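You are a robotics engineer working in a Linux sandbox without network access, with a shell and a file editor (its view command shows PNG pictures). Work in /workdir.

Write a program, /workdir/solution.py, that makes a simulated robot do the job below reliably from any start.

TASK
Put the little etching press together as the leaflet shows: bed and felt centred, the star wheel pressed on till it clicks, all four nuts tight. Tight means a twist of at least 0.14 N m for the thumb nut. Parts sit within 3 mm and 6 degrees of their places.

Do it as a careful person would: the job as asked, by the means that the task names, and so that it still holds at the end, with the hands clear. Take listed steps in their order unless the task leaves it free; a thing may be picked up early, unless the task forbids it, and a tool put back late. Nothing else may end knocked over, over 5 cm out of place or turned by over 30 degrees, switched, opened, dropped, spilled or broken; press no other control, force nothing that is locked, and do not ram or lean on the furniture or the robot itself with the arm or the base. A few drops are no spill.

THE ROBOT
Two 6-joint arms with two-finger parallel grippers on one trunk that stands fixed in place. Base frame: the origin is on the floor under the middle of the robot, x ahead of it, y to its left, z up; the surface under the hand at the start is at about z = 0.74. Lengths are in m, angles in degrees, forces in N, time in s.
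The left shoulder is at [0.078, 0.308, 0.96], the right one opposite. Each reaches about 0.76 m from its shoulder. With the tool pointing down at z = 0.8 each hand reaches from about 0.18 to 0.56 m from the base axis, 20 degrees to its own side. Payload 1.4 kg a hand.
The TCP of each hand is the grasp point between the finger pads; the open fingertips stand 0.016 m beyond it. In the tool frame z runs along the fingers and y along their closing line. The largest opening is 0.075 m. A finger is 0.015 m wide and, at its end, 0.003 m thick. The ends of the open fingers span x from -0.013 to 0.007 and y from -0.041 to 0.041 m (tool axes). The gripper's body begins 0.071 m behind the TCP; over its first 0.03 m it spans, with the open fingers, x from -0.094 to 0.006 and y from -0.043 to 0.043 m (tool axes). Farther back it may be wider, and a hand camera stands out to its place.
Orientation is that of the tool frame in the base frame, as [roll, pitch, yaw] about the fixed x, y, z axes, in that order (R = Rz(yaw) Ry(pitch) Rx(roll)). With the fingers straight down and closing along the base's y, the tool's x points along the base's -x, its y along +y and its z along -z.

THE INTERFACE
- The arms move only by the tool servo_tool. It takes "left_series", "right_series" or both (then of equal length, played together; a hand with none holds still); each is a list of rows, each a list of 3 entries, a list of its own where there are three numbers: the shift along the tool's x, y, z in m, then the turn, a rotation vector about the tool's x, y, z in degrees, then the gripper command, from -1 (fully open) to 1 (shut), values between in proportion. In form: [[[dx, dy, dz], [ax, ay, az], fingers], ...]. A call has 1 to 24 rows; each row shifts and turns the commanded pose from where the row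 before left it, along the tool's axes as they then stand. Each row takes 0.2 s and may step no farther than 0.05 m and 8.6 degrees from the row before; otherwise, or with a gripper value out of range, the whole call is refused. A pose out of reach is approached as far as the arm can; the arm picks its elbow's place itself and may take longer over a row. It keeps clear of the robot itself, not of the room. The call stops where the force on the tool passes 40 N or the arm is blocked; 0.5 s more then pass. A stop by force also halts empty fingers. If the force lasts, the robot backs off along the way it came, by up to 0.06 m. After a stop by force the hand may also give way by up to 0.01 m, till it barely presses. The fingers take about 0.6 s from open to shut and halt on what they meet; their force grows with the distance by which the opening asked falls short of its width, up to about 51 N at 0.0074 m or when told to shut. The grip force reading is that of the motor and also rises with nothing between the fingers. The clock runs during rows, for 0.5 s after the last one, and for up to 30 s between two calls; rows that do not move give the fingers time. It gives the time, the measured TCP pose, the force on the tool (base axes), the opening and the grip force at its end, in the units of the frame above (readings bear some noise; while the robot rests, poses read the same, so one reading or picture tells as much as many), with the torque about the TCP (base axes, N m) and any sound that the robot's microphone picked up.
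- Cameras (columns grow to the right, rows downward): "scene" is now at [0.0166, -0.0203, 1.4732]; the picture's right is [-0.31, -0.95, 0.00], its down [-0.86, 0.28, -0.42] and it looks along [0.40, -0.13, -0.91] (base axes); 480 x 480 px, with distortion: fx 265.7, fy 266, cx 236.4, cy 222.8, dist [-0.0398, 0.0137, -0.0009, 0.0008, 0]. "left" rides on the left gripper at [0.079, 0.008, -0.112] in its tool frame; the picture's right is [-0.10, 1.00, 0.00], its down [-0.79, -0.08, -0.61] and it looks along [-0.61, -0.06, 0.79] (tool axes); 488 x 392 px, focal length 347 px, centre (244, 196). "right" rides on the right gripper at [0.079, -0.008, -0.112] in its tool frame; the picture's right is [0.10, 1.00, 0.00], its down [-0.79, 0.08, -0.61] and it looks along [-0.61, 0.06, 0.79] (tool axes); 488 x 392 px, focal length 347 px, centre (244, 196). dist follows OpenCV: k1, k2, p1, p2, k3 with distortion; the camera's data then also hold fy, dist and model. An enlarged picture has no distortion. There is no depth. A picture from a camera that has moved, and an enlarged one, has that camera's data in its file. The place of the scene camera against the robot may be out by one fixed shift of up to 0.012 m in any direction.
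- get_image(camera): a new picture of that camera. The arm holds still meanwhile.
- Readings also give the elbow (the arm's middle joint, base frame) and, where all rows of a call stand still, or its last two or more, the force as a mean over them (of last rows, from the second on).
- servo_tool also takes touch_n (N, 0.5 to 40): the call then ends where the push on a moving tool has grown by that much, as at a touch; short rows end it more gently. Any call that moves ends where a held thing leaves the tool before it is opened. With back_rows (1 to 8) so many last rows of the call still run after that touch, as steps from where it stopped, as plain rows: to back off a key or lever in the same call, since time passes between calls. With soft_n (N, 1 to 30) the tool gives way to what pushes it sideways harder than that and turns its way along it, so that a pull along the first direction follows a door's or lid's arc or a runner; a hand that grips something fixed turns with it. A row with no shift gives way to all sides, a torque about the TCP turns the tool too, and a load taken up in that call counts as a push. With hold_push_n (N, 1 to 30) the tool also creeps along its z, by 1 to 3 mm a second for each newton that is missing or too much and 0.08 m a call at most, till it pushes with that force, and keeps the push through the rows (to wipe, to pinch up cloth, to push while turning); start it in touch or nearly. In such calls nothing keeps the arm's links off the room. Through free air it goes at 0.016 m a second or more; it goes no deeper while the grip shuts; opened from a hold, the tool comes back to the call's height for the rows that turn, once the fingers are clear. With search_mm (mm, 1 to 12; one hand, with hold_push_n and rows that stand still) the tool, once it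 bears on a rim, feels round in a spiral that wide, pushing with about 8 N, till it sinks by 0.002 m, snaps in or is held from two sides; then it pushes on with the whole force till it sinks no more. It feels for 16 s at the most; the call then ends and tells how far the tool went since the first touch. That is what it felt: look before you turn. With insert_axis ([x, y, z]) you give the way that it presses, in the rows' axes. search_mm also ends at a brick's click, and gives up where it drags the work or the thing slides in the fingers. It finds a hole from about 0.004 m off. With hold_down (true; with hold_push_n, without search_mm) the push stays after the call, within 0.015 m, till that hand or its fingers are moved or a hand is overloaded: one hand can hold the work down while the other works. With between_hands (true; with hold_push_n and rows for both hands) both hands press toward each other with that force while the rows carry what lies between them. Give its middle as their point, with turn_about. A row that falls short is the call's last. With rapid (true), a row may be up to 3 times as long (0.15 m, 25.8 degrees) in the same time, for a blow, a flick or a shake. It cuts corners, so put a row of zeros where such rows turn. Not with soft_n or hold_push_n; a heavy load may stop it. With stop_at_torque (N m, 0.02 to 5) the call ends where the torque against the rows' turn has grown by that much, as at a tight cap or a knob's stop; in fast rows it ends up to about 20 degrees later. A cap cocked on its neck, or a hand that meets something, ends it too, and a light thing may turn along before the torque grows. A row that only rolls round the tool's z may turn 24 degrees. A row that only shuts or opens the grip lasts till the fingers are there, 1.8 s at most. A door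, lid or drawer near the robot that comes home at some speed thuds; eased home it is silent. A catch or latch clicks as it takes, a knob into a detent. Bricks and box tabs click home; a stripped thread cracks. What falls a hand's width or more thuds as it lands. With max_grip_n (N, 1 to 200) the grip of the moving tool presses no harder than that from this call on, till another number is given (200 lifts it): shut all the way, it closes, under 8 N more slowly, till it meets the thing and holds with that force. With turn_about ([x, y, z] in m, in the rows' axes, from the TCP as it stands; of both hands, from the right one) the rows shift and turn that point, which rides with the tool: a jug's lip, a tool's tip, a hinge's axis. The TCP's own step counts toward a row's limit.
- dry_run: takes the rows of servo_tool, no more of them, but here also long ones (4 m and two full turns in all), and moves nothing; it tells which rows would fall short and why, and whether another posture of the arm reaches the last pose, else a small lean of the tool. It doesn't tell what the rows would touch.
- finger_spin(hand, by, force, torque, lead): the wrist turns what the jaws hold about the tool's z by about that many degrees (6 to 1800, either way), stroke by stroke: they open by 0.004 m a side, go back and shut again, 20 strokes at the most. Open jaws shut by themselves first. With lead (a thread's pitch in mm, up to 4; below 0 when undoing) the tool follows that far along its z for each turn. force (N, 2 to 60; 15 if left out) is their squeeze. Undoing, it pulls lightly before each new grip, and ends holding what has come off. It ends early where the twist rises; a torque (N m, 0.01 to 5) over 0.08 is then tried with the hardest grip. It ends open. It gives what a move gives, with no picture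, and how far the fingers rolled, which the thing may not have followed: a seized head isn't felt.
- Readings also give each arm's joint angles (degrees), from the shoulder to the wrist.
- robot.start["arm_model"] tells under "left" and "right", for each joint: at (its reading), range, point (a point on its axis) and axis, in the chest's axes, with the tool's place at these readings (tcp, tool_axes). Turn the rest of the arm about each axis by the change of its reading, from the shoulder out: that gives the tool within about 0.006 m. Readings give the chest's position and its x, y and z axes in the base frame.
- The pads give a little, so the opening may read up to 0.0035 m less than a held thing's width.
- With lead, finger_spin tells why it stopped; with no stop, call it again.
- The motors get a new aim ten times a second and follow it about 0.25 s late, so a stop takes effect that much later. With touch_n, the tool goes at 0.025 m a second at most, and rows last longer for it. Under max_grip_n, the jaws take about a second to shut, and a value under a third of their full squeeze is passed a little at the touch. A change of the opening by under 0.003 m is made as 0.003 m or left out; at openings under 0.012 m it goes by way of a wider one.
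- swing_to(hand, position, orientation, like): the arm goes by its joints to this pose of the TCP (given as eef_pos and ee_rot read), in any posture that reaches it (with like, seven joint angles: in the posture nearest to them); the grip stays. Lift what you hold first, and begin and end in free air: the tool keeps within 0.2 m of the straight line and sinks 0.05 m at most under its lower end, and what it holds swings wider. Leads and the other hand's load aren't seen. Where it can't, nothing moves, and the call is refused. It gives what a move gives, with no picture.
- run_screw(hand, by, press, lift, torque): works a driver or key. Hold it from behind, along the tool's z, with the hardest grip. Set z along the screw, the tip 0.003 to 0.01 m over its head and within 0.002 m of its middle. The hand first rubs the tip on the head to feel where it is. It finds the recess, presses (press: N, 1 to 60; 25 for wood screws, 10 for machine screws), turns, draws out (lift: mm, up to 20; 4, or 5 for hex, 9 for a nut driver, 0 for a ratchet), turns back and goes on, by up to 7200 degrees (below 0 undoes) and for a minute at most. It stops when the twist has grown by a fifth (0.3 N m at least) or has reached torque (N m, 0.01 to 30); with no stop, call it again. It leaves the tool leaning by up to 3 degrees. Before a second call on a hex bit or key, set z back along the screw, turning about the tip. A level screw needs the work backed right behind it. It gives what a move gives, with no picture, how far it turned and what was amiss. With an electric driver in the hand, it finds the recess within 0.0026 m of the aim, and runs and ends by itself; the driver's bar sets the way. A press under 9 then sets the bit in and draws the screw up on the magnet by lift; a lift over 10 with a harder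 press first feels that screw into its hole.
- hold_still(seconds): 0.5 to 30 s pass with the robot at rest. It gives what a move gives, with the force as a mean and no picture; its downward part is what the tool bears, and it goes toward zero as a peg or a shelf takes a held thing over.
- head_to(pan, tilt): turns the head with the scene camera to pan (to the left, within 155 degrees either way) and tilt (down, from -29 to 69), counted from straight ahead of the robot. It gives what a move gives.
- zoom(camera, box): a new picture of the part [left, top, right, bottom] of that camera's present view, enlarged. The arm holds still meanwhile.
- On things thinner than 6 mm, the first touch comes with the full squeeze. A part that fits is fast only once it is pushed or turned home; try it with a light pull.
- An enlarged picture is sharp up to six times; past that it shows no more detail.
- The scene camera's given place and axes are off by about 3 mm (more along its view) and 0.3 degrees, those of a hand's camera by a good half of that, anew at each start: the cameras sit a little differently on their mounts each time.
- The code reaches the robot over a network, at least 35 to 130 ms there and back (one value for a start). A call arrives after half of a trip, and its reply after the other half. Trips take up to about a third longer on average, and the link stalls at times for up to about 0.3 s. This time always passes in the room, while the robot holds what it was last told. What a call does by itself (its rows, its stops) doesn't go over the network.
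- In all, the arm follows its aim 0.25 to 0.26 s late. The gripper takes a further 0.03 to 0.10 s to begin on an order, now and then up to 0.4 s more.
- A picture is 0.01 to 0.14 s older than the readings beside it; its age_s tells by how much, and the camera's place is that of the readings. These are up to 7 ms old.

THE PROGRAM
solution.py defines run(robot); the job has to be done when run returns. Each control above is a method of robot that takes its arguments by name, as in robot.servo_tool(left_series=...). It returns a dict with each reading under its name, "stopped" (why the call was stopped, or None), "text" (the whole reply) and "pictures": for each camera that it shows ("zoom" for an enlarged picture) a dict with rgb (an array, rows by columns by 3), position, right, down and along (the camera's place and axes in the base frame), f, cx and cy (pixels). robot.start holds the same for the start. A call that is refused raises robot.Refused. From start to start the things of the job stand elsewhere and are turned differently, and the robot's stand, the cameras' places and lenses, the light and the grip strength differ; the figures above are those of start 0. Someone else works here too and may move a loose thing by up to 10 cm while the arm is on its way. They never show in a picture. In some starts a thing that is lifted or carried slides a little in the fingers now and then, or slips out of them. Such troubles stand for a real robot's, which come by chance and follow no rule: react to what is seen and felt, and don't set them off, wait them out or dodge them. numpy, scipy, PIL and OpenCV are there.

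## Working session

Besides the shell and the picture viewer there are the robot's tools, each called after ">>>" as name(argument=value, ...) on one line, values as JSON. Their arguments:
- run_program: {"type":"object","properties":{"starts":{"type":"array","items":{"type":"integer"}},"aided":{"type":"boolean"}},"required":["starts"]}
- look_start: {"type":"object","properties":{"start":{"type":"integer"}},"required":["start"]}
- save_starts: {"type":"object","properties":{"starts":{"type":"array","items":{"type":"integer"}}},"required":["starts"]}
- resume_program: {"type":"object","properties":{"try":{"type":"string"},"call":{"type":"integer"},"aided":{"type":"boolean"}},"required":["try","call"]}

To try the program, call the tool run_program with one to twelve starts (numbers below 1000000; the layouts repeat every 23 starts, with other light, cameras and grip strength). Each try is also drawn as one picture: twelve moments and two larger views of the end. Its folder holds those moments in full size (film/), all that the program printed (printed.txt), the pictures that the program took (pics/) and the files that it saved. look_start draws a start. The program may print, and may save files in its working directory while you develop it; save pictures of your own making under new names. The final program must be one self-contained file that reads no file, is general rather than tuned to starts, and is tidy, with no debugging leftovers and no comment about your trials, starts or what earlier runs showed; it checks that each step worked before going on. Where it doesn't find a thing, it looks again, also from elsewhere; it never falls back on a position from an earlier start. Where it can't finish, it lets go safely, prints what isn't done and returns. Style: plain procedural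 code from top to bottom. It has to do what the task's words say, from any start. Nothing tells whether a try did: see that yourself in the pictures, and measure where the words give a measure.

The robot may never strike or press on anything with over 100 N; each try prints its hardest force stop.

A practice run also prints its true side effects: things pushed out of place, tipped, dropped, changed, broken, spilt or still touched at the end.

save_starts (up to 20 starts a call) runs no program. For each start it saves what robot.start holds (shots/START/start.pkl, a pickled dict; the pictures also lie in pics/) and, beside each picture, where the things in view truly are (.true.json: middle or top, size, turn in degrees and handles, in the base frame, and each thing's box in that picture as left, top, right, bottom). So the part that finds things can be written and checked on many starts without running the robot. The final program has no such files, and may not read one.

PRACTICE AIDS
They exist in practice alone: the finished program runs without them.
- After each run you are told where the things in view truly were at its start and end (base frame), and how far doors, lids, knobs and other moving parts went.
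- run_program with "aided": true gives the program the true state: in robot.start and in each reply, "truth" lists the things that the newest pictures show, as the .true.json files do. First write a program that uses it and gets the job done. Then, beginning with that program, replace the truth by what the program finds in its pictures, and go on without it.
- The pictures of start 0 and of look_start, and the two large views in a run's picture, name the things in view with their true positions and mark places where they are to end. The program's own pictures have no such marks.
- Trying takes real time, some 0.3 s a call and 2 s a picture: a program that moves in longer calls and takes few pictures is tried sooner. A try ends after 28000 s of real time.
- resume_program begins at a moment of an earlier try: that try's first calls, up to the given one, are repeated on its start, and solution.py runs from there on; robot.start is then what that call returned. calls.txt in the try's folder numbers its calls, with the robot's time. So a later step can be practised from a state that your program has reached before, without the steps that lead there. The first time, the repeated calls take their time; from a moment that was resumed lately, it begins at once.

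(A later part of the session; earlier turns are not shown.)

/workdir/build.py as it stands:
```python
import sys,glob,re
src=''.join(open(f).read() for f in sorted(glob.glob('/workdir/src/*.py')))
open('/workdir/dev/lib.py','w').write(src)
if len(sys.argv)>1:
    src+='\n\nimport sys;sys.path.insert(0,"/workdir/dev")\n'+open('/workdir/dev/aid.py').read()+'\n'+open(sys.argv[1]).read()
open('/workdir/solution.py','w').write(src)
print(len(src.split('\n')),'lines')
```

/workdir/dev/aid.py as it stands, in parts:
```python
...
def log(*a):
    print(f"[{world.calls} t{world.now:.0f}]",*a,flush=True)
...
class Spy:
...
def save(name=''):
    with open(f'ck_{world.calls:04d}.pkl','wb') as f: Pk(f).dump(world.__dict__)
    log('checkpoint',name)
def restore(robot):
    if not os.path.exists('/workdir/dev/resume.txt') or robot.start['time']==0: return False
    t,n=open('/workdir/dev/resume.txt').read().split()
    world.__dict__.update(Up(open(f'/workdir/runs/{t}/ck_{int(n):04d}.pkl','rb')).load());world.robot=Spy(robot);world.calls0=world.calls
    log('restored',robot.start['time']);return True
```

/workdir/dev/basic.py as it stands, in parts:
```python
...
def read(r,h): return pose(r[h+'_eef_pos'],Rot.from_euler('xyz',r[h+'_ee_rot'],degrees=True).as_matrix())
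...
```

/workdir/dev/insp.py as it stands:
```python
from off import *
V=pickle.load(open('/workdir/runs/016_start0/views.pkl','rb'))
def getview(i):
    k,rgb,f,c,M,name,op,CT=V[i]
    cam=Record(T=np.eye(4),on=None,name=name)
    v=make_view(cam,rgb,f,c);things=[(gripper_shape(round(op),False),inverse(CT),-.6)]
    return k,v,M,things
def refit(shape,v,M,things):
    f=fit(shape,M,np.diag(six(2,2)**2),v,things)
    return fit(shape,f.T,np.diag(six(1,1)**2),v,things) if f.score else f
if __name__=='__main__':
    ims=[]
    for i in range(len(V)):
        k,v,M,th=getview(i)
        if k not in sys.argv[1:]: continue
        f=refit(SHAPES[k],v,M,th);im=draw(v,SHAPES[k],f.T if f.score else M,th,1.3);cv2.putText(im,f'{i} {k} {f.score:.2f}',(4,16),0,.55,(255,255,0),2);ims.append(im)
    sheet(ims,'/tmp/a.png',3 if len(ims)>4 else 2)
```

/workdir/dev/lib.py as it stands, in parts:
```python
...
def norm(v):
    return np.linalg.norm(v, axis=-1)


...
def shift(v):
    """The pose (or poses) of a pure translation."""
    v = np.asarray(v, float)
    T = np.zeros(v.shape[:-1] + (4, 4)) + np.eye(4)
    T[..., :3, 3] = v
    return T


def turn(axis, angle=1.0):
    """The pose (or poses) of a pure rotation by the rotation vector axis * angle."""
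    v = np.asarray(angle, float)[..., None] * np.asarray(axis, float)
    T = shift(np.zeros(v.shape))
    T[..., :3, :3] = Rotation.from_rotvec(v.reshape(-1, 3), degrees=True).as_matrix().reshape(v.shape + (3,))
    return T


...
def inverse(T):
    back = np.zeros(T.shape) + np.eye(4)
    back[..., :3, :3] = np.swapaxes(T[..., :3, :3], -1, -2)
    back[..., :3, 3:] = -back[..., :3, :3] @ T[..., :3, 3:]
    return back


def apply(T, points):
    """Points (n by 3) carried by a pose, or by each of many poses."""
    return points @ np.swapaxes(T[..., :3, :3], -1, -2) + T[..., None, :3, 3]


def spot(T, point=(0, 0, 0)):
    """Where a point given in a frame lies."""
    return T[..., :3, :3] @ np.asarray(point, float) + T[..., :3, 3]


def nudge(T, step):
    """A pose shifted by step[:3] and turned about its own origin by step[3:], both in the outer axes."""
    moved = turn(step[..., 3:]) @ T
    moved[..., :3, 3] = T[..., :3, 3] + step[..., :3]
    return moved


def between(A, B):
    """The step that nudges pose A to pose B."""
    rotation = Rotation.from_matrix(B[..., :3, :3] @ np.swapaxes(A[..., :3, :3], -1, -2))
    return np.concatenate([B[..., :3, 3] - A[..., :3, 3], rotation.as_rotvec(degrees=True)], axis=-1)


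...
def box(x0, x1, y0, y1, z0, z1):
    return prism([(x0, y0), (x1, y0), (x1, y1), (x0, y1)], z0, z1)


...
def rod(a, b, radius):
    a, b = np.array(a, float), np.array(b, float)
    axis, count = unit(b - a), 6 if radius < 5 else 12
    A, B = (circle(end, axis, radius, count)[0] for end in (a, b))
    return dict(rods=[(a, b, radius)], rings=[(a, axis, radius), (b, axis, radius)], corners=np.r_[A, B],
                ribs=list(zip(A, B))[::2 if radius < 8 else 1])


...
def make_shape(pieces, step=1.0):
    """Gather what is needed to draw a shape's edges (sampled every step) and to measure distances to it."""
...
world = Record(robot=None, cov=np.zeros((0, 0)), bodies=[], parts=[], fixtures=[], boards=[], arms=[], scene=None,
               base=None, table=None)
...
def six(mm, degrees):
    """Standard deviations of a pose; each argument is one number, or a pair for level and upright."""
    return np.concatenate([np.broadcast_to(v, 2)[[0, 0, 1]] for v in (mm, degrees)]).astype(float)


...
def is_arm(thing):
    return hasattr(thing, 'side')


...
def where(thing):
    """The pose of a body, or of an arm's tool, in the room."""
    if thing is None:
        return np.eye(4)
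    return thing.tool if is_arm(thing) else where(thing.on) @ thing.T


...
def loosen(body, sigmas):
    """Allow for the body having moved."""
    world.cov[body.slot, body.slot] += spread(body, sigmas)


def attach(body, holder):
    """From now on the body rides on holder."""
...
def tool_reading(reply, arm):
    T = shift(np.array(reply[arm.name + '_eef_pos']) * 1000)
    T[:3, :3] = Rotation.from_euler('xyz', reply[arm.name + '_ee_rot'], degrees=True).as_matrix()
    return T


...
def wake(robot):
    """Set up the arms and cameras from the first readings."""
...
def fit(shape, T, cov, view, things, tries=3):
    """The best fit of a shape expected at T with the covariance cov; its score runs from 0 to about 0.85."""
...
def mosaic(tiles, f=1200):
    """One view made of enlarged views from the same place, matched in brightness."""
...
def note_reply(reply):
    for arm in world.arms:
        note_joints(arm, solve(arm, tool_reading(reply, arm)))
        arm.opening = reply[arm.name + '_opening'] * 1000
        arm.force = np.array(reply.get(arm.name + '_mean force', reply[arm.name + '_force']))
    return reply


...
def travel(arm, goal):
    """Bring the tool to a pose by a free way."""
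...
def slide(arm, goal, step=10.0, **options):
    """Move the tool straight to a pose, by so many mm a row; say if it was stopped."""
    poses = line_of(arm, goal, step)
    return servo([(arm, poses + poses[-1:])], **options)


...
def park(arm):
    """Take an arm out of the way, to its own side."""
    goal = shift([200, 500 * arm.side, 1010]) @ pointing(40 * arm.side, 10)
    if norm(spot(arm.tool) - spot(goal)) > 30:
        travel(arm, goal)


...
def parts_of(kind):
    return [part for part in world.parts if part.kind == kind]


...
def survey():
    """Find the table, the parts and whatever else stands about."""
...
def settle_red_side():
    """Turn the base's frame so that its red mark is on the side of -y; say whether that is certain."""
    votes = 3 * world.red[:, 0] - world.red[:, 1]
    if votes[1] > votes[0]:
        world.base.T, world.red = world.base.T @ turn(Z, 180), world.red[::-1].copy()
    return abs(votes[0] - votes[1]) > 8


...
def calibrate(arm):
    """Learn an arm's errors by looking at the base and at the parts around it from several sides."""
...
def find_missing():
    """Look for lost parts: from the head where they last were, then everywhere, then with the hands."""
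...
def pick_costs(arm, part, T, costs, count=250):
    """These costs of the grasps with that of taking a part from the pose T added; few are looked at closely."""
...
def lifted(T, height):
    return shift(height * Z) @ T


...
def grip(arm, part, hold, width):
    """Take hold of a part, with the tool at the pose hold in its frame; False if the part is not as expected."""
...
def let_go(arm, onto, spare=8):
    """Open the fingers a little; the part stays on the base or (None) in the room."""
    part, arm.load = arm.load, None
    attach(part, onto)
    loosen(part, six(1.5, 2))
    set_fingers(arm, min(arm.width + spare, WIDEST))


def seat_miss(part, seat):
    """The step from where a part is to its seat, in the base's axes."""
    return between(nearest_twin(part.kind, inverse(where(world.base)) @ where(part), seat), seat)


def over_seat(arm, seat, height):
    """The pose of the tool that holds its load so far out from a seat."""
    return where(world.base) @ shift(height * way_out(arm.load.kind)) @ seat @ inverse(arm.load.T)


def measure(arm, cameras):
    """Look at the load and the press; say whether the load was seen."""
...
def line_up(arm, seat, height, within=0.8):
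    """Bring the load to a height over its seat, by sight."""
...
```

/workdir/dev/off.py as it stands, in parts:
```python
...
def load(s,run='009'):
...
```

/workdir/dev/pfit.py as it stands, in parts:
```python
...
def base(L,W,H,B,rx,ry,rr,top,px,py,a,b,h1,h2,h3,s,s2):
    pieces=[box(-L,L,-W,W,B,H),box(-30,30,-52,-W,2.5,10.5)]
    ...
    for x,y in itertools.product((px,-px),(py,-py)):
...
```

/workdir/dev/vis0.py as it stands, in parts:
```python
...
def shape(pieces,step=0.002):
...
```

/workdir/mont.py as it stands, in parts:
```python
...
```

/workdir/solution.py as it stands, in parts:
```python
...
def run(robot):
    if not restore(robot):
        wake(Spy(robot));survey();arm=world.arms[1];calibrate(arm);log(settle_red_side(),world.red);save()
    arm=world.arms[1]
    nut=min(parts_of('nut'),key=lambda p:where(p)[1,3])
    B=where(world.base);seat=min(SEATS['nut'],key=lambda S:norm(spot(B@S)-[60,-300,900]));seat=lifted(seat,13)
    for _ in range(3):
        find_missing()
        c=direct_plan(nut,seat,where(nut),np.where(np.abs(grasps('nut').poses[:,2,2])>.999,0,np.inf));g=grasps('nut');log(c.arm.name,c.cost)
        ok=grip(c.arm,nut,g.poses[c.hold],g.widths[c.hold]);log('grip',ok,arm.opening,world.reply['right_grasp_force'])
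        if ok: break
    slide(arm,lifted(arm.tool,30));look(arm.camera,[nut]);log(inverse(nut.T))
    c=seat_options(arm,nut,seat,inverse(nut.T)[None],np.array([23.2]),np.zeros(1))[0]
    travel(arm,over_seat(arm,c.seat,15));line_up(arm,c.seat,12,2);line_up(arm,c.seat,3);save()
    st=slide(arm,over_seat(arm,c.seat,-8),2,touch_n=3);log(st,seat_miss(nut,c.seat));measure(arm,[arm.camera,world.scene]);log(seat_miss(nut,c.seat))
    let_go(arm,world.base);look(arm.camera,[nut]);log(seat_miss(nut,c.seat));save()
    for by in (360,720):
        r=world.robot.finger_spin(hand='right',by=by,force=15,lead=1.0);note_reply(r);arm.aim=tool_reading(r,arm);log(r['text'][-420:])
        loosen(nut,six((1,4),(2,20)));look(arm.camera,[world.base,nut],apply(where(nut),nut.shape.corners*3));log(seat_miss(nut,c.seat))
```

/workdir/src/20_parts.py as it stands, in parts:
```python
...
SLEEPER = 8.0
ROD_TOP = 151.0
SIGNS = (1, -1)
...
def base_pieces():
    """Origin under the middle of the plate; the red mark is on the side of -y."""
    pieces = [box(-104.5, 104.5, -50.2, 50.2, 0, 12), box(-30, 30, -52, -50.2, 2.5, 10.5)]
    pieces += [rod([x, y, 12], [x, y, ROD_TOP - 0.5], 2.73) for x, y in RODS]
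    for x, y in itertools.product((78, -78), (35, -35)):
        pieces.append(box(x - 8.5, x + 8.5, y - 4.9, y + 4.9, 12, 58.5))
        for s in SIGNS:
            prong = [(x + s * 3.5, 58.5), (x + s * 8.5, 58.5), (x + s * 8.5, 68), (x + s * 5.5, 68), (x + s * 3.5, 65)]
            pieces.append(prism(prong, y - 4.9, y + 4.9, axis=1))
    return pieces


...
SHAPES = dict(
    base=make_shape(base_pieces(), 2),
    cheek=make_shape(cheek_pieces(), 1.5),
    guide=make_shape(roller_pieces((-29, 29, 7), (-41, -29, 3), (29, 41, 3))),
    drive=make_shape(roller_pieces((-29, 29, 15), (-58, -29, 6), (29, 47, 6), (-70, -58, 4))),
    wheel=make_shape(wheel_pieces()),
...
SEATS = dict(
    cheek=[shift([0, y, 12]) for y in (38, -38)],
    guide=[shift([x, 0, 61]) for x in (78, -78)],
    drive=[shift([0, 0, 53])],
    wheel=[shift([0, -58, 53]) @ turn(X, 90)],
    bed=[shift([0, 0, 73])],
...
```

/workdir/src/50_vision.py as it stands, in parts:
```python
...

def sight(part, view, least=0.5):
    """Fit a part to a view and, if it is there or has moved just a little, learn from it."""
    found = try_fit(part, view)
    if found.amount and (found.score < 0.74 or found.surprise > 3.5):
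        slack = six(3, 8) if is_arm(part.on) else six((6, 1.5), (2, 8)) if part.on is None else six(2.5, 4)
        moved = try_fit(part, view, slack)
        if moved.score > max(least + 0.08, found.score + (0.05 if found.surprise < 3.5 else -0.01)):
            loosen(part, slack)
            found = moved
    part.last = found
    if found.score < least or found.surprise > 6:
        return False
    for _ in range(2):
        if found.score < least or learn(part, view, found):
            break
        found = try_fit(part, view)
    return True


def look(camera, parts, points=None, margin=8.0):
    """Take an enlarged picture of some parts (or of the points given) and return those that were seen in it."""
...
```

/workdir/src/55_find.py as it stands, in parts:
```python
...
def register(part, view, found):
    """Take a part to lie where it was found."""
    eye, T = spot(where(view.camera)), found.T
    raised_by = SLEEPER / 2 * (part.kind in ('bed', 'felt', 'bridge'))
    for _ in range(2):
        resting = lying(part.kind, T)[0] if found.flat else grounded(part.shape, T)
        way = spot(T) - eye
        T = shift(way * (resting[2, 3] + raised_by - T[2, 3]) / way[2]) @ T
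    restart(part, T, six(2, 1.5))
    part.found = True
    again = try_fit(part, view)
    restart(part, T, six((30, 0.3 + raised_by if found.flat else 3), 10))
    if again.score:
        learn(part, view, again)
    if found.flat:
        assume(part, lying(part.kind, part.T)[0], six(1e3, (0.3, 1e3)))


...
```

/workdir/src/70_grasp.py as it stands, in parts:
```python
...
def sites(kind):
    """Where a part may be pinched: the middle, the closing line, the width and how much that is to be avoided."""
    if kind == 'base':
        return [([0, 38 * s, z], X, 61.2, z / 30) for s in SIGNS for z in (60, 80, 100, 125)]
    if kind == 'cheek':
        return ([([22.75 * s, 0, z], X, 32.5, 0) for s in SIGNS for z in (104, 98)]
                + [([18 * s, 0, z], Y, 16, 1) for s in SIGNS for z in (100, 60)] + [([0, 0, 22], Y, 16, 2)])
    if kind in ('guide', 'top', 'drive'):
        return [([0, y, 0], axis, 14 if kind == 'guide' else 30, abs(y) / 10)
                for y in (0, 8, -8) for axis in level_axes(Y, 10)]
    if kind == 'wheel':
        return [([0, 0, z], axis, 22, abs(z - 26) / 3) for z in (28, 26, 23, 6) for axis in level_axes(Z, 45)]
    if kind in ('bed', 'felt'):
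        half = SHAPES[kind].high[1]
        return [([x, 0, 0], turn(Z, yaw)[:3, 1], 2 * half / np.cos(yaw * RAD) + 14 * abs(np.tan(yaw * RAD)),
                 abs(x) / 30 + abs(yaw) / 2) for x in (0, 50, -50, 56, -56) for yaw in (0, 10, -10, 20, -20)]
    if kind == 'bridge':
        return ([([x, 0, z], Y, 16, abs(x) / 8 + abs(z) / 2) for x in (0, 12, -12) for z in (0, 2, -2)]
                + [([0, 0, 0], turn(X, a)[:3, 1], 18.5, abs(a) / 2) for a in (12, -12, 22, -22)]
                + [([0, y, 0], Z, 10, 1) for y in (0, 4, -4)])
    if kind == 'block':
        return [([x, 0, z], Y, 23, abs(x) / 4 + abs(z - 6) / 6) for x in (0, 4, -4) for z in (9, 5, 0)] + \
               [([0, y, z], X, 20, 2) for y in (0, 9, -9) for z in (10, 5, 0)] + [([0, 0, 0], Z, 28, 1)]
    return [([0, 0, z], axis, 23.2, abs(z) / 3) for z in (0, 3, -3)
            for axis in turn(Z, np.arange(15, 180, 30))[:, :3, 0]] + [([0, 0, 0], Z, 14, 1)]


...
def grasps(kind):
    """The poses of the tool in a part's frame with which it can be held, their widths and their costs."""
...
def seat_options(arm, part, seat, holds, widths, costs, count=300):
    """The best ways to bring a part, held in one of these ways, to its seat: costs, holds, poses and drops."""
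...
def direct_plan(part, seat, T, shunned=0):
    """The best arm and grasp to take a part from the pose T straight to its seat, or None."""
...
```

```bash
cd /workdir && python3 - <<'E'
p='src/50_vision.py';s=open(p).read()
s=s.replace("""        slack = six(3, 8) if is_arm(part.on) else six((6, 1.5), (2, 8)) if part.on is None else six(2.5, 4)
""","""        slack = slack_of(part)
""")
s=s.replace('''def sight(part''','''def slack_of(part):
    """How much a part may have moved unnoticed."""
    if part is world.base or part in world.boards:
        return six((5, 0.01), (0.01, 4))
    return six(3, 8) if is_arm(part.on) else six((6, 1.5), (2, 8)) if part.on is None else six(2.5, 4)


def sight(part''')
open(p,'w').write(s)
p='src/55_find.py';s=open(p).read()
s=s.replace("six(1e3, (0.3, 1e3)))","six(1e3, (0.05 if part is world.base else 0.3, 1e3)))")
open(p,'w').write(s)
p='src/70_grasp.py';s=open(p).read()
s=s.replace("""abs(z) / 3) for z in (0, 3, -3)""","""abs(z - 2) / 3) for z in (2, 4)""").replace("+ [([0, 0, 0], Z, 14, 1)]","")
open(p,'w').write(s)
E
cat > dev/x_nut.py <<'E'
def run(robot):
    if not restore(robot):
        wake(Spy(robot));survey();arm=world.arms[1];calibrate(arm);log(settle_red_side(),world.red);save()
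    arm=world.arms[1]
    nut=min(parts_of('nut'),key=lambda p:where(p)[1,3])
    B=where(world.base);seat=min(SEATS['nut'],key=lambda S:norm(spot(B@S)-[60,-300,900]));seat=lifted(seat,9)
    for _ in range(3):
        find_missing()
        c=direct_plan(nut,seat,where(nut),np.where(np.abs(grasps('nut').poses[:,2,2])>.999,0,np.inf));g=grasps('nut');log(c.arm.name,c.cost)
        ok=grip(c.arm,nut,g.poses[c.hold],g.widths[c.hold]);log('grip',ok,arm.opening,world.reply['right_grasp_force'])
        if ok: break
    slide(arm,lifted(arm.tool,30));look(arm.camera,[nut]);log(between(np.eye(4),inverse(nut.T)))
    c=seat_options(arm,nut,seat,inverse(nut.T)[None],np.array([23.2]),np.zeros(1))[0]
    travel(arm,over_seat(arm,c.seat,18));line_up(arm,c.seat,7);save()
    st=slide(arm,over_seat(arm,c.seat,-12),2,touch_n=3);log(st,seat_miss(nut,c.seat));measure(arm,[arm.camera]);log(seat_miss(nut,c.seat));save()
    for by in (360,720):
        r=world.robot.finger_spin(hand='right',by=by,force=15,lead=1.0);note_reply(r);arm.aim=tool_reading(r,arm);log(r['text'][r['text'].find('head pan'):],arm.read,arm.force)
        if arm.load: arm.load=None;attach(nut,world.base)
        loosen(nut,six((1,4),(2,20)));look(arm.camera,[world.base,nut],apply(where(nut),nut.shape.corners*3));log(seat_miss(nut,c.seat))
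E
python3 build.py dev/x_nut.py
```

```text
1816 lines
```

>>> run_program(starts=[0], aided=true)

```text
start 0: the program ran to its end; ended at 150 s after 59 calls; force stops 0; side effects: none; picture: runs/017_start0/film.png
truly, at the start (base frame, m): press base middle [0.382, -0.159, 0.817], turned -4.0 degrees; side cheek middle [0.555, 0.17, 0.805], turned -90.0 degrees; pressure block middle [0.381, 0.218, 0.763], turned 144.0 degrees; bridge bar middle [0.475, 0.17, 0.762], turned -90.0 degrees; guide roller middle [0.4, 0.08, 0.756], turned -90.0 degrees; side cheek middle [0.555, 0.06, 0.805], turned -90.0 degrees; pressure block middle [0.295, 0.095, 0.763], turned -94.0 degrees; bridge bar middle [0.475, 0.06, 0.762], turned -90.0 degrees; guide roller middle [0.4, 0.028, 0.756], turned -90.0 degrees; long drive roller middle [0.38, -0.327, 0.764], turned -93.0 degrees; black top roller middle [0.389, -0.389, 0.764], turned -93.0 degrees; press bed middle [0.56, -0.415, 0.762], turned -93.0 degrees; press felt middle [0.476, -0.441, 0.759], turned -93.0 degrees; star wheel middle [0.321, -0.507, 0.765], turned 99.0 degrees; thumb nut middle [0.297, 0.223, 0.756], turned 25.0 degrees; thumb nut middle [0.295, 0.171, 0.756], turned -135.0 degrees
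truly, at the end (base frame, m): press base middle [0.382, -0.159, 0.817], turned -4.0 degrees; side cheek middle [0.555, 0.17, 0.805], turned -90.0 degrees; pressure block middle [0.381, 0.218, 0.763], turned 144.0 degrees; bridge bar middle [0.475, 0.17, 0.762], turned -90.0 degrees; guide roller middle [0.4, 0.08, 0.756], turned -90.0 degrees; side cheek middle [0.555, 0.06, 0.805], turned -90.0 degrees; pressure block middle [0.295, 0.095, 0.763], turned -94.0 degrees; bridge bar middle [0.475, 0.06, 0.762], turned -90.0 degrees; guide roller middle [0.4, 0.028, 0.756], turned -90.0 degrees; long drive roller middle [0.38, -0.327, 0.764], turned -93.0 degrees; black top roller middle [0.389, -0.389, 0.764], turned -93.0 degrees; press bed middle [0.56, -0.415, 0.762], turned -93.0 degrees; press felt middle [0.476, -0.441, 0.759], turned -93.0 degrees; star wheel middle [0.321, -0.507, 0.765], turned 99.0 degrees; thumb nut middle [0.297, 0.223, 0.756], turned 25.0 degrees; thumb nut middle [0.295, 0.171, 0.756], turned -135.0 degrees
ene nut False 0.00 n0  [  49.9 -369.3  149.1]
[45 t71]    slide right miss [-0.7 -0.5 -0.3 -0.2  0.2  0.2] F [-0.5  0.6 -3.1]
[46 t72]    slide right miss [-1.  -0.6 -0.4 -0.2  0.2 -0.2] F [ 1.1  0.5 -0.2]
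[47 t73]    slide right miss [ 0.4  0.9 -0.1 -0.  -0.2 -0.1] F [0.1 0.7 0.2]
[48 t74]    slide right miss [ 0.8  1.1 -0.   0.  -0.2 -0.1] F [-0.8 -0.1 -0.6]
[49 t74]    see right base True 0.78 n918 s3.5 [ 1.2  0.8  1.7 -0.   0.1  0.1] [-7.4 -3.7 -1.3]
[49 t74]    see right nut True 0.84 n115 s0.9 [-0.3  0.3 -0.6  0.   0.2  0. ] [  47.8 -370.   149.2]
[50 t74]    see scene base True 0.75 n936 s3.9 [-1.9  0.5  3.1 -0.2  0.1 -0. ] [-7.6 -4.  -1.3]
[50 t74]    see scene nut False 0.00 n0  [  47.8 -370.1  149.2]
[51 t76]    slide right miss [ 1.3 -0.3  0.1  0.1 -0.2 -0.4] F [-2.7 -1.1 -0.7]
[52 t77]    slide right miss [ 1.  -0.2 -0.   0.  -0.1 -0.3] F [-0.9  0.2 -0.1]
[53 t78]    slide right miss [-0.  -0.4 -0.5 -0.  -0.1 -0.1] F [-3.1 -1.1 -1.2]
[53 t78] checkpoint 
[54 t80]   STOP servo_tool stopped in row 6 (right hand): the force on the tool changed by as much as was asked; the commanded pose now lies on the row's line, as far along as the tool got
[54 t80]    slide right miss [ -0.6  -0.1 -13.9  -0.    0.1  -0. ] F [-3.  -0.6 -0.4]
[54 t80] stopped in row 6 (right hand): the force on the tool changed by as much as was asked; the commanded pose now lies on the row's line, as far along as the tool got [-0.57 -0.16 -1.91 -0.01  0.08 -0.02]
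[55 t80]    see right base True 0.78 n928 s2.7 [ 0.3  0.   1.2  0.1  0.1 -0. ] [-7.6 -3.7 -1.3]
[55 t80]    see right nut True 0.85 n115 s1.9 [-0.3  0.3 -0.9  0.1  0.1 -0. ] [  49.1 -368.7  143.6]
[55 t80] [-0.33  0.09 -1.03  0.04 -0.05  0.12]
[55 t80] checkpoint 
[56 t98] head pan, tilt: [-17.9, 65.0]
fingers rolled: 360.0
strokes: 3 [ 13.79  12.68 104.74  59.95   0.56  59.94] [ 0.09 -0.45 -0.42]
[57 t98]    see right base True 0.71 n450 s3.6 [-0.6  2.9  2.1  0.   0.1  0.3] [-6.9 -1.3 -1.2]
[57 t98]    see right nut True 0.82 n161 s2.9 [-4.4 -0.8 -1.8 -0.3  0.2  1.2] [  47.9 -368.   140.1]
[57 t98] [ 0.33  0.39  2.48  0.59  0.71 -4.77]
[58 t150] head pan, tilt: [-17.9, 65.0]
fingers rolled: 720.0
strokes: 5 [ 15.04  14.73 102.65  59.82   0.69  47.59] [ 2.43 -0.04 -0.35]
[59 t150]    see right base True 0.73 n567 s2.0 [ 0.8 -1.5  1.1  0.1 -0.2 -0.6] [-8.1 -4.6 -1.2]
[59 t150]    see right nut True 0.79 n160 s0.7 [ -0.2  -0.1  -0.9  -0.    0.  -11.8] [  48.  -369.6  139.3]
[59 t150] [ 0.21  0.31  3.33  0.7   0.59 10.08]
```

```bash
cd /workdir/runs/017_start0 && cut -c1-150 printed.txt | head -48; python3 /workdir/mont.py /tmp/m.png 3 1.2 v_0055* v_0057* v_0059*; tail -5 calls.txt | cut -c1-200
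```

```text
[17 t6]    see scene board True 0.79 n411 s3.9 [ 1.9  0.4  3.2  1.  -1.2  0.5] 
[17 t6]    see scene board True 0.73 n410 s5.6 [ 10.6   2.9 -18.   -0.8   0.3  -0.1] 
[19 t28]    see right base True 0.76 n854 s1.4 [11.3 13.   7.5  0.8 -2.4 -0.3] [-5.3 -5.2 -1.7]
[19 t28]    see right felt True 0.70 n62 s1.3 [ 1.4  1.4 -0.6 -0.1 -0.1  0.1] [-3.7 -5.6 -3.8]
[19 t28]    see right drive True 0.64 n131 s3.6 [ 1.  -1.4 -3.2  0.2  0.3 -0.2] [-6.8 -4.1 -0.1]
[19 t28]    see right top True 0.76 n115 s4.8 [ 5.1 -3.3 -8.7  0.5 -1.6  0. ] [-5.2 -6.7 -3. ]
[19 t28]    see right block False 0.62 n84 s2.8 [ 0.5 -1.  -2.7 -0.2 -0.2 -0.4] [-7.6 -3.1 -0. ]
[21 t33]    see right base True 0.79 n929 s1.2 [-0.6 -1.9  0.5  0.  -0.2  0. ] [-6.7 -5.3 -1.5]
[23 t37]    see right base True 0.71 n900 s2.0 [-1.7  2.4  1.5  0.2  0.1  0. ] [-5.7 -6.6 -1.5]
[23 t37]    see right guide True 0.72 n78 s2.0 [ 1.4 -0.8 -2.  -0.1  0.1 -0.2] [-9.4 -4.9 -0.1]
[23 t37]    see right drive True 0.74 n110 s1.3 [ 0.6  0.1 -1.1  0.1 -0.   0.2] [-8.6 -5.9 -0.2]
[23 t37] True [[30.1 30.1]
 [ 0.   0. ]]
[23 t37] checkpoint 
[23 t37] right 1.8666905463862578
[26 t46]    see right nut True 0.78 n203 s1.7 [ 4.3  0.   0.7 -0.2 -0.7 -1.8] [  95.4 -224.3   -8.9]
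[27 t48]    slide right miss [ 0.5  1.5 -0.1  0.2  0.  -0.2] F [-1.1 -0.1  1.7]
[28 t48]    see right nut True 0.78 n217 s1.0 [ 0.9 -0.2 -0.8  0.1 -0.1 -0.1] [  95.6 -224.3   -8.9]
[29 t49]    slide right miss [-0.3  0.8  0.9  0.2 -0.   0.1] F [-2.7 -3.   0.9]
[30 t50]    slide right miss [-0.9  0.2 -1.2 -0.1  0.3  0.3] F [-0.4  0.2  1.3]
[31 t51]    slide right miss [-0.4  0.6  1.   0.   0.1  0.3] F [-3.4 -1.4  0.8]
[32 t52]    slide right miss [-1.8 -0.5 -0.1 -0.1  0.3  0.2] F [-3.  -2.7  1.7]
[33 t54] grip True 22.700000000000003 24.3
[34 t55]    slide right miss [ 0.8  0.3  1.9  0.2 -0.4 -0. ] F [ 3.5  2.4 -1.4]
[35 t55]    see right nut True 0.74 n151 s1.7 [ 1.7 -0.3 -0.1  0.3 -0.1  0.1] [  95.5 -224.2   20.1]
[35 t55] [ -0.61   0.32  14.91  23.96 178.36  -0.58]
[38 t66]    slide right miss [ 0.3  0.5 -0.8 -0.   0.2 -0.1] F [-2.4 -0.2  0. ]
[39 t67]    slide right miss [-0.   0.2 -0.1  0.   0.  -0.1] F [-2.5 -0.6 -1.3]
[40 t67]    see right base True 0.78 n915 s4.0 [3.  0.5 2.5 0.  0.2 0.1] [-5.1 -4.  -1.3]
[40 t67]    see right nut True 0.84 n114 s1.2 [-0.4  0.4 -0.8  0.1  0.2 -0.1] [  48.9 -369.7  148.5]
[41 t67]    see scene base True 0.76 n886 s4.3 [-4.5 -0.8  4.1 -0.2  0.2 -0.1] [-7.3 -5.5 -1.3]
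[41 t67]    see scene nut False 0.00 n0  [  48.8 -369.6  148.4]
[42 t69]    slide right miss [-0.7 -0.3  0.2 -0.1  0.1  0.1] F [-3.7 -1.4 -1.6]
[43 t69]    see right base True 0.78 n916 s3.5 [1.9 0.9 2.  0.  0.1 0. ] [-6.  -3.8 -1.3]
[43 t69]    see right nut True 0.84 n114 s0.9 [-0.3  0.3 -0.7  0.1  0.1 -0.1] [  50.  -369.3  149.1]
[44 t69]    see scene base True 0.75 n892 s4.2 [-3.1 -0.7  3.2 -0.2  0.2 -0. ] [-7.3 -5.2 -1.3]
[44 t69]    see scene nut False 0.00 n0  [  49.9 -369.3  149.1]
[45 t71]    slide right miss [-0.7 -0.5 -0.3 -0.2  0.2  0.2] F [-0.5  0.6 -3.1]
[46 t72]    slide right miss [-1.  -0.6 -0.4 -0.2  0.2 -0.2] F [ 1.1  0.5 -0.2]
[47 t73]    slide right miss [ 0.4  0.9 -0.1 -0.  -0.2 -0.1] F [0.1 0.7 0.2]
[48 t74]    slide right miss [ 0.8  1.1 -0.   0.  -0.2 -0.1] F [-0.8 -0.1 -0.6]
[49 t74]    see right base True 0.78 n918 s3.5 [ 1.2  0.8  1.7 -0.   0.1  0.1] [-7.4 -3.7 -1.3]
[49 t74]    see right nut True 0.84 n115 s0.9 [-0.3  0.3 -0.6  0.   0.2  0. ] [  47.8 -370.   149.2]
[50 t74]    see scene base True 0.75 n936 s3.9 [-1.9  0.5  3.1 -0.2  0.1 -0. ] [-7.6 -4.  -1.3]
[50 t74]    see scene nut False 0.00 n0  [  47.8 -370.1  149.2]
[51 t76]    slide right miss [ 1.3 -0.3  0.1  0.1 -0.2 -0.4] F [-2.7 -1.1 -0.7]
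[52 t77]    slide right miss [ 1.  -0.2 -0.   0.  -0.1 -0.3] F [-0.9  0.2 -0.1]
[53 t78]    slide right miss [-0.  -0.4 -0.5 -0.  -0.1 -0.1] F [-3.1 -1.1 -1.2]
55 79.7 s zoom
56 98.4 s finger_spin
57 98.5 s zoom
58 149.9 s finger_spin
59 149.9 s zoom
```

View /tmp/m.png

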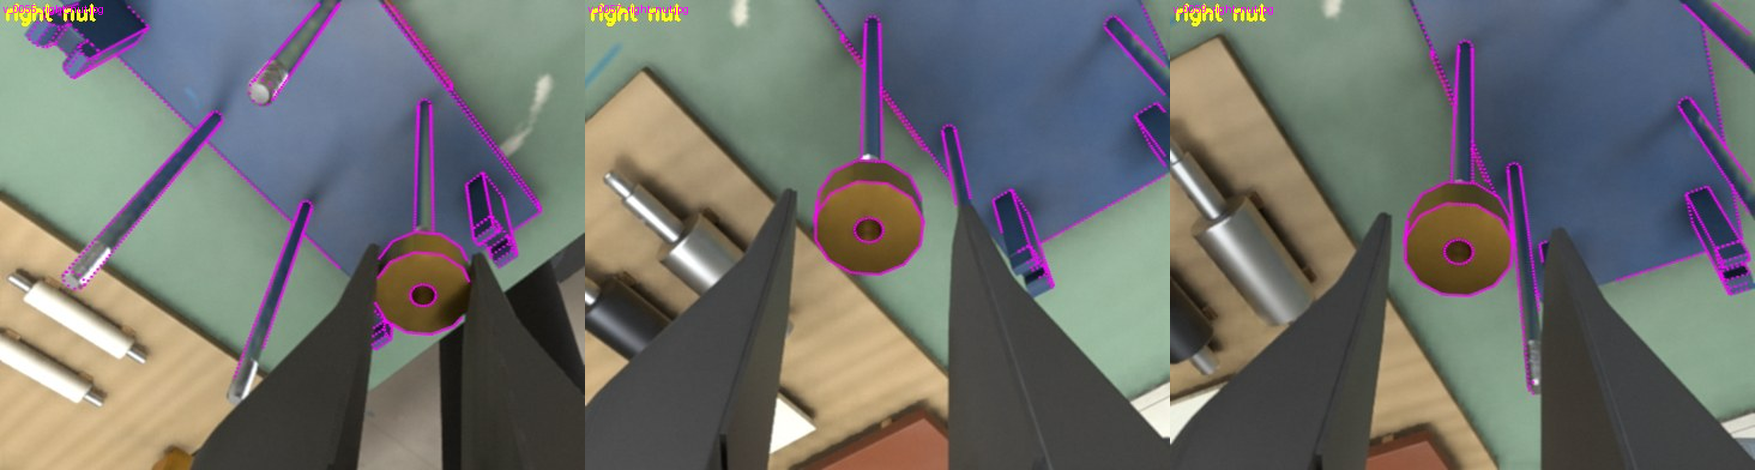

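```bash
cd /workdir/dev && cat > /tmp/n.py <<'E'
import sys;sys.path.insert(0,'/workdir/dev')
from insp import *
def variant(which):
    P=base_pieces();pl=P[0]
    L=pl['lines'];pl['lines']=dict(all=L,top=L[4:8],none=[])[which]
    if which!='all': P[1]['lines']=[]
    return make_shape(P,2)
Ss={k:variant(k) for k in ('none','top','all')}
for i in (10,11,13,14,15,26,27,28,29,30,31):
    k,v,M,th=getview(i);f0=refit(Ss['none'],v,M,th);o=[]
    c=np.array([0,0,100.]);d0=norm(spot(f0.T,c))
    for k,S in Ss.items():
        f=refit(S,v,f0.T,th);f=refit(S,v,f.T,th);o.append(f"{k} {f.score:.2f} {norm(spot(f.T,c))-norm(spot(M,c)):5.1f}")
    print(i,round(d0),*o,sep='   ')
for s in (0,3,10,12,13,14,16,7):
    tiles,truth,wide=load(s);v=mosaic(tiles);t=[t for t in truth if t['name']=='press base'][0];C=where(world.scene);o=[]
    best=None
    for yaw in (0,180):
        T=shift(np.r_[np.array(t['centre'][:2])*1000,740])@turn(Z,t['yaw']+yaw);f=fit(Ss['all'],T,np.diag(six(8,1)**2),v,[])
        if best is None or f.score>best.score: best=f
    for k,S in Ss.items():
        f=fit(S,best.T,np.diag(six(3,1)**2),v,[]);f=fit(S,f.T,np.diag(six(3,1)**2),v,[]);o.append(f"{k} {f.score:.2f} {norm(spot(f.T)-spot(C))-norm(spot(T)-spot(C)):5.1f}")
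    for t in truth:
      if t['name']=='side cheek':
        T=shift(np.r_[np.array(t['centre'][:2])*1000,749])@turn(Z,t['yaw']);f=fit(SHAPES['cheek'],T,np.diag(six(8,1)**2),v,[]);f=fit(SHAPES['cheek'],f.T,np.diag(six(3,1)**2),v,[]);o.append(f"cheek {f.score:.2f} {norm(spot(f.T)-spot(C))-norm(spot(T)-spot(C)):5.1f}")
    print('scene',s,*o,sep='   ')
E
python3 /tmp/n.py
```

```text
10   240   none 0.79  -0.4   top 0.78  -0.2   all 0.78  -0.2
11   225   none 0.80  -0.0   top 0.80   0.1   all 0.78   0.1
13   261   none 0.80  -0.3   top 0.80  -0.4   all 0.80  -0.4
14   221   none 0.74   0.5   top 0.74   0.2   all 0.75   0.4
15   234   none 0.77   0.1   top 0.78   0.1   all 0.78   0.1
26   207   none 0.78  -1.0   top 0.77  -0.7   all 0.77  -0.7
27   269   none 0.76  -0.6   top 0.76  -0.3   all 0.76  -0.3
28   261   none 0.77   0.2   top 0.78   0.0   all 0.77   0.1
29   256   none 0.75  -0.6   top 0.75   0.2   all 0.71   0.1
30   242   none 0.74   0.1   top 0.76   0.1   all 0.75   0.0
31   231   none 0.78  -0.0   top 0.79  -0.0   all 0.78  -0.1
scene   0   none 0.78   2.7   top 0.79   2.3   all 0.74   2.5   cheek 0.85   7.7   cheek 0.84   8.2
scene   3   none 0.76  -2.3   top 0.77  -2.2   all 0.77  -3.5   cheek 0.84   7.0   cheek 0.83   4.2
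scene   10   none 0.79   4.5   top 0.79   3.0   all 0.79   2.8   cheek 0.85  10.4   cheek 0.85   8.7
scene   12   none 0.79   8.5   top 0.80   8.2   all 0.80   7.4   cheek 0.84  15.2   cheek 0.85  14.1
scene   13   none 0.81  -1.7   top 0.81  -2.6   all 0.80  -2.9   cheek 0.84   4.8   cheek 0.84   3.3
scene   14   none 0.79   0.4   top 0.80  -0.8   all 0.78  -1.6   cheek 0.83   7.6   cheek 0.84   6.6
scene   16   none 0.79  -3.4   top 0.80  -5.6   all 0.79  -4.5   cheek 0.85   3.4   cheek 0.85   1.8
scene   7   none 0.79   4.1   top 0.80   3.5   all 0.77   3.7   cheek 0.84  11.3   cheek 0.84   9.7
```

```bash
cd /workdir/dev && cat > /tmp/n.py <<'E'
import sys;sys.path.insert(0,'/workdir/dev')
from insp import *
ims=[]
for i,(a,b) in ((14,(0,130)),(30,(0,200)),(28,(0,130))):
    k,v,M,th=getview(i);im=(255*(v.rgb[a:b]/255.)**.45).astype(np.uint8);ims.append(cv2.resize(im,None,fx=2.5,fy=2.5,interpolation=cv2.INTER_CUBIC))
cv2.imwrite('/tmp/a.png',np.vstack(ims)[...,::-1])
E
python3 /tmp/n.py
```

```text
(no output)
```

View /tmp/a.png

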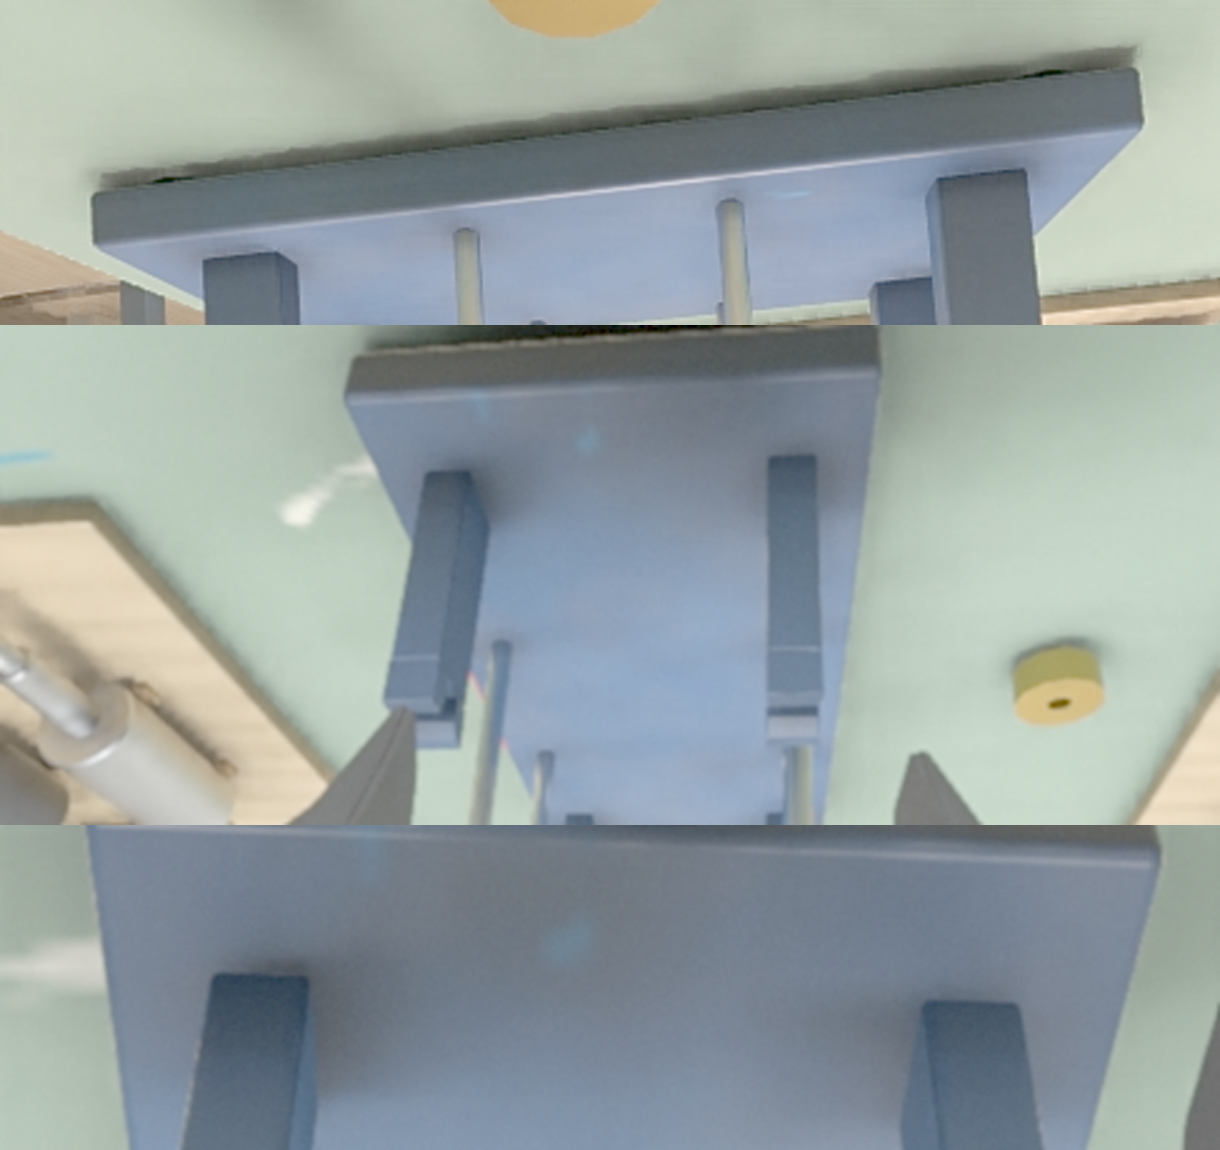

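```bash
cd /workdir && python3 - <<'E'
p='src/20_parts.py';s=open(p).read()
s=s.replace("""    pieces += [rod([x, y, 12]""","""    pieces += [dict(corners=box(-98, 98, -46, 46, -FEET, 0)['corners'])]
    pieces += [rod([x, y, 12]""").replace("ROD_TOP = 151.0","FEET = 4.0\nROD_TOP = 151.0").replace("Origin under the middle of the plate;","Origin under the middle of the plate, which stands on feet;")
open(p,'w').write(s)
p='src/50_vision.py';s=open(p).read()
s=s.replace("if part is world.base or part in world.boards:","if part.on is None and part.kind in ('base', 'board'):")
open(p,'w').write(s)
E
cat > dev/x_base.py <<'E'
def still(arm):
    r=note_reply(world.robot.hold_still(seconds=1));log('still',arm.force,r[arm.name+'_torque'],arm.opening)
def see(arm):
    loosen(world.base,six(3,3));look(world.scene,[world.base]);look(arm.camera,[world.base]);log('base',between(np.eye(4),where(world.base)),'in hand',between(world.h0,world.base.T))
def run(robot):
    if not restore(robot):
        wake(Spy(robot));survey();arm=world.arms[1];calibrate(arm);log(settle_red_side(),world.red);save()
    arm=world.arms[1];b=world.base;g=grasps('base')
    c=pick_costs(arm,b,where(b),g.costs);i=c.argmin();log(c[i],between(np.eye(4),g.poses[i]))
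    log(grip(arm,b,g.poses[i],g.widths[i]),arm.opening);world.h0=b.T;still(arm);save()
    T0=arm.tool
    slide(arm,lifted(T0,6),3);still(arm);see(arm)
    slide(arm,lifted(T0,20),3);still(arm);see(arm)
    slide(arm,T0,3);still(arm);see(arm)
    slide(arm,shift([0,40,0])@T0,5);still(arm);see(arm)
    slide(arm,shift([0,0,0])@T0,5);still(arm);see(arm)
    slide(arm,nudge(T0,np.r_[70,20,2,0,0,35.]),5);still(arm);see(arm)
    let_go(arm,None);slide(arm,lifted(arm.tool,90));park(arm)
E
python3 build.py dev/x_base.py
```

```text
1817 lines
```

>>> run_program(starts=[0], aided=true)

```text
start 0: the program crashed; ended at 41 s after 23 calls; force stops 0; side effects: none; picture: runs/018_start0/film.png
truly, at the start (base frame, m): press base middle [0.382, -0.159, 0.817], turned -4.0 degrees; side cheek middle [0.555, 0.17, 0.805], turned -90.0 degrees; pressure block middle [0.381, 0.218, 0.763], turned 144.0 degrees; bridge bar middle [0.475, 0.17, 0.762], turned -90.0 degrees; guide roller middle [0.4, 0.08, 0.756], turned -90.0 degrees; side cheek middle [0.555, 0.06, 0.805], turned -90.0 degrees; pressure block middle [0.295, 0.095, 0.763], turned -94.0 degrees; bridge bar middle [0.475, 0.06, 0.762], turned -90.0 degrees; guide roller middle [0.4, 0.028, 0.756], turned -90.0 degrees; long drive roller middle [0.38, -0.327, 0.764], turned -93.0 degrees; black top roller middle [0.389, -0.389, 0.764], turned -93.0 degrees; press bed middle [0.56, -0.415, 0.762], turned -93.0 degrees; press felt middle [0.476, -0.441, 0.759], turned -93.0 degrees; star wheel middle [0.321, -0.507, 0.765], turned 99.0 degrees; thumb nut middle [0.297, 0.223, 0.756], turned 25.0 degrees; thumb nut middle [0.295, 0.171, 0.756], turned -135.0 degrees
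truly, at the end (base frame, m): press base middle [0.382, -0.159, 0.817], turned -4.0 degrees; side cheek middle [0.555, 0.17, 0.805], turned -90.0 degrees; pressure block middle [0.381, 0.218, 0.763], turned 144.0 degrees; bridge bar middle [0.475, 0.17, 0.762], turned -90.0 degrees; guide roller middle [0.4, 0.08, 0.756], turned -90.0 degrees; side cheek middle [0.555, 0.06, 0.805], turned -90.0 degrees; pressure block middle [0.295, 0.095, 0.763], turned -94.0 degrees; bridge bar middle [0.475, 0.06, 0.762], turned -90.0 degrees; guide roller middle [0.4, 0.028, 0.756], turned -90.0 degrees; long drive roller middle [0.38, -0.327, 0.764], turned -93.0 degrees; black top roller middle [0.389, -0.389, 0.764], turned -93.0 degrees; press bed middle [0.56, -0.415, 0.762], turned -93.0 degrees; press felt middle [0.476, -0.441, 0.759], turned -93.0 degrees; star wheel middle [0.321, -0.507, 0.765], turned 99.0 degrees; thumb nut middle [0.297, 0.223, 0.756], turned 25.0 degrees; thumb nut middle [0.295, 0.171, 0.756], turned -135.0 degrees
[17 t6]    see scene board True 0.80 n411 s3.9 [ 1.9  0.4  3.2  1.  -1.2  0.5] 
[17 t6]    see scene board True 0.73 n410 s5.6 [ 10.6   2.9 -18.   -0.8   0.3  -0.1] 
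[19 t31]    see right base True 0.76 n835 s1.3 [13.4 11.4  3.6  0.7 -2.2 -0.4] [-6.8 -3.   0.2]
[19 t31]    see right felt True 0.71 n62 s1.5 [ 1.1  1.9  1.1 -0.1 -0.1  0.1] [-3.7 -5.8 -2.5]
[19 t31]    see right drive True 0.64 n129 s2.2 [-0.3 -0.3 -1.6  0.1  0.1 -0.3] [-6.5 -3.9 -0.1]
[19 t31]    see right top True 0.75 n117 s3.4 [ 1.6 -1.5 -3.2  0.2 -0.3 -0.1] [-7.  -5.2 -0.1]
[19 t31]    see right block True 0.66 n82 s0.8 [-0.2  0.3 -0.6  0.1 -0.1 -0.2] [-7.5 -3.  -0. ]
[21 t36]    see right base True 0.80 n845 s1.3 [ 1.3 -0.1  0.3  0.2 -0.3  0.1] [-7.8 -3.7  0.3]
[23 t40]    see right base True 0.71 n888 s2.2 [-0.4  2.6  0.7  0.3  0.2  0.1] [-5.6 -4.1  0.3]
[23 t40]    see right guide True 0.74 n78 s1.6 [ 1.   0.7 -0.2  0.   0.1 -0.3] [-6.6 -3.3  0. ]
[23 t40]    see right drive True 0.74 n107 s0.8 [ 0.  -0.  -0.   0.  -0.   0.2] [-5.2 -5.1 -0.1]
[23 t40] True [[28.64 28.64]
 [ 0.    0.  ]]
[23 t40] checkpoint 
[23 t40] 2.325297114377381 [   0.    -38.67   68.27 -116.4  -116.4   -20.53]
Traceback (most recent call last):
  File "solution.py", line 1808, in run
    log(grip(arm,b,g.poses[i],g.widths[i]),arm.opening);world.h0=b.T;still(arm);save()
        ~~~~^^^^^^^^^^^^^^^^^^^^^^^^^^^^^^
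  File "solution.py", line 1655, in grip
    travel(arm, hover_above(arm, planned @ hold, opening))
    ~~~~~~^^^^^^^^^^^^^^^^^^^^^^^^^^^^^^^^^^^^^^^^^^^^^^^^
  File "solution.py", line 1279, in travel
    poses = in_rows(arm, aims_for(arm, route(arm, goal)))
                                       ~~~~~^^^^^^^^^^^
  File "solution.py", line 1217, in route
    raise Trouble(f'no free way for the {arm.name} arm')
<run_path>.Trouble: no free way for the right arm
```

```bash
cd /workdir/runs/018_start0 && cut -c1-170 printed.txt | grep -v "see right [fdtg]"| head -60
```

```text
[17 t6]    see scene board True 0.80 n411 s3.9 [ 1.9  0.4  3.2  1.  -1.2  0.5] 
[17 t6]    see scene board True 0.73 n410 s5.6 [ 10.6   2.9 -18.   -0.8   0.3  -0.1] 
[19 t31]    see right base True 0.76 n835 s1.3 [13.4 11.4  3.6  0.7 -2.2 -0.4] [-6.8 -3.   0.2]
[19 t31]    see right block True 0.66 n82 s0.8 [-0.2  0.3 -0.6  0.1 -0.1 -0.2] [-7.5 -3.  -0. ]
[21 t36]    see right base True 0.80 n845 s1.3 [ 1.3 -0.1  0.3  0.2 -0.3  0.1] [-7.8 -3.7  0.3]
[23 t40]    see right base True 0.71 n888 s2.2 [-0.4  2.6  0.7  0.3  0.2  0.1] [-5.6 -4.1  0.3]
[23 t40] True [[28.64 28.64]
 [ 0.    0.  ]]
[23 t40] checkpoint 
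[23 t40] 2.325297114377381 [   0.    -38.67   68.27 -116.4  -116.4   -20.53]
Traceback (most recent call last):
  File "solution.py", line 1808, in run
    log(grip(arm,b,g.poses[i],g.widths[i]),arm.opening);world.h0=b.T;still(arm);save()
        ~~~~^^^^^^^^^^^^^^^^^^^^^^^^^^^^^^
  File "solution.py", line 1655, in grip
    travel(arm, hover_above(arm, planned @ hold, opening))
    ~~~~~~^^^^^^^^^^^^^^^^^^^^^^^^^^^^^^^^^^^^^^^^^^^^^^^^
  File "solution.py", line 1279, in travel
    poses = in_rows(arm, aims_for(arm, route(arm, goal)))
                                       ~~~~~^^^^^^^^^^^
  File "solution.py", line 1217, in route
    raise Trouble(f'no free way for the {arm.name} arm')
<run_path>.Trouble: no free way for the right arm
```

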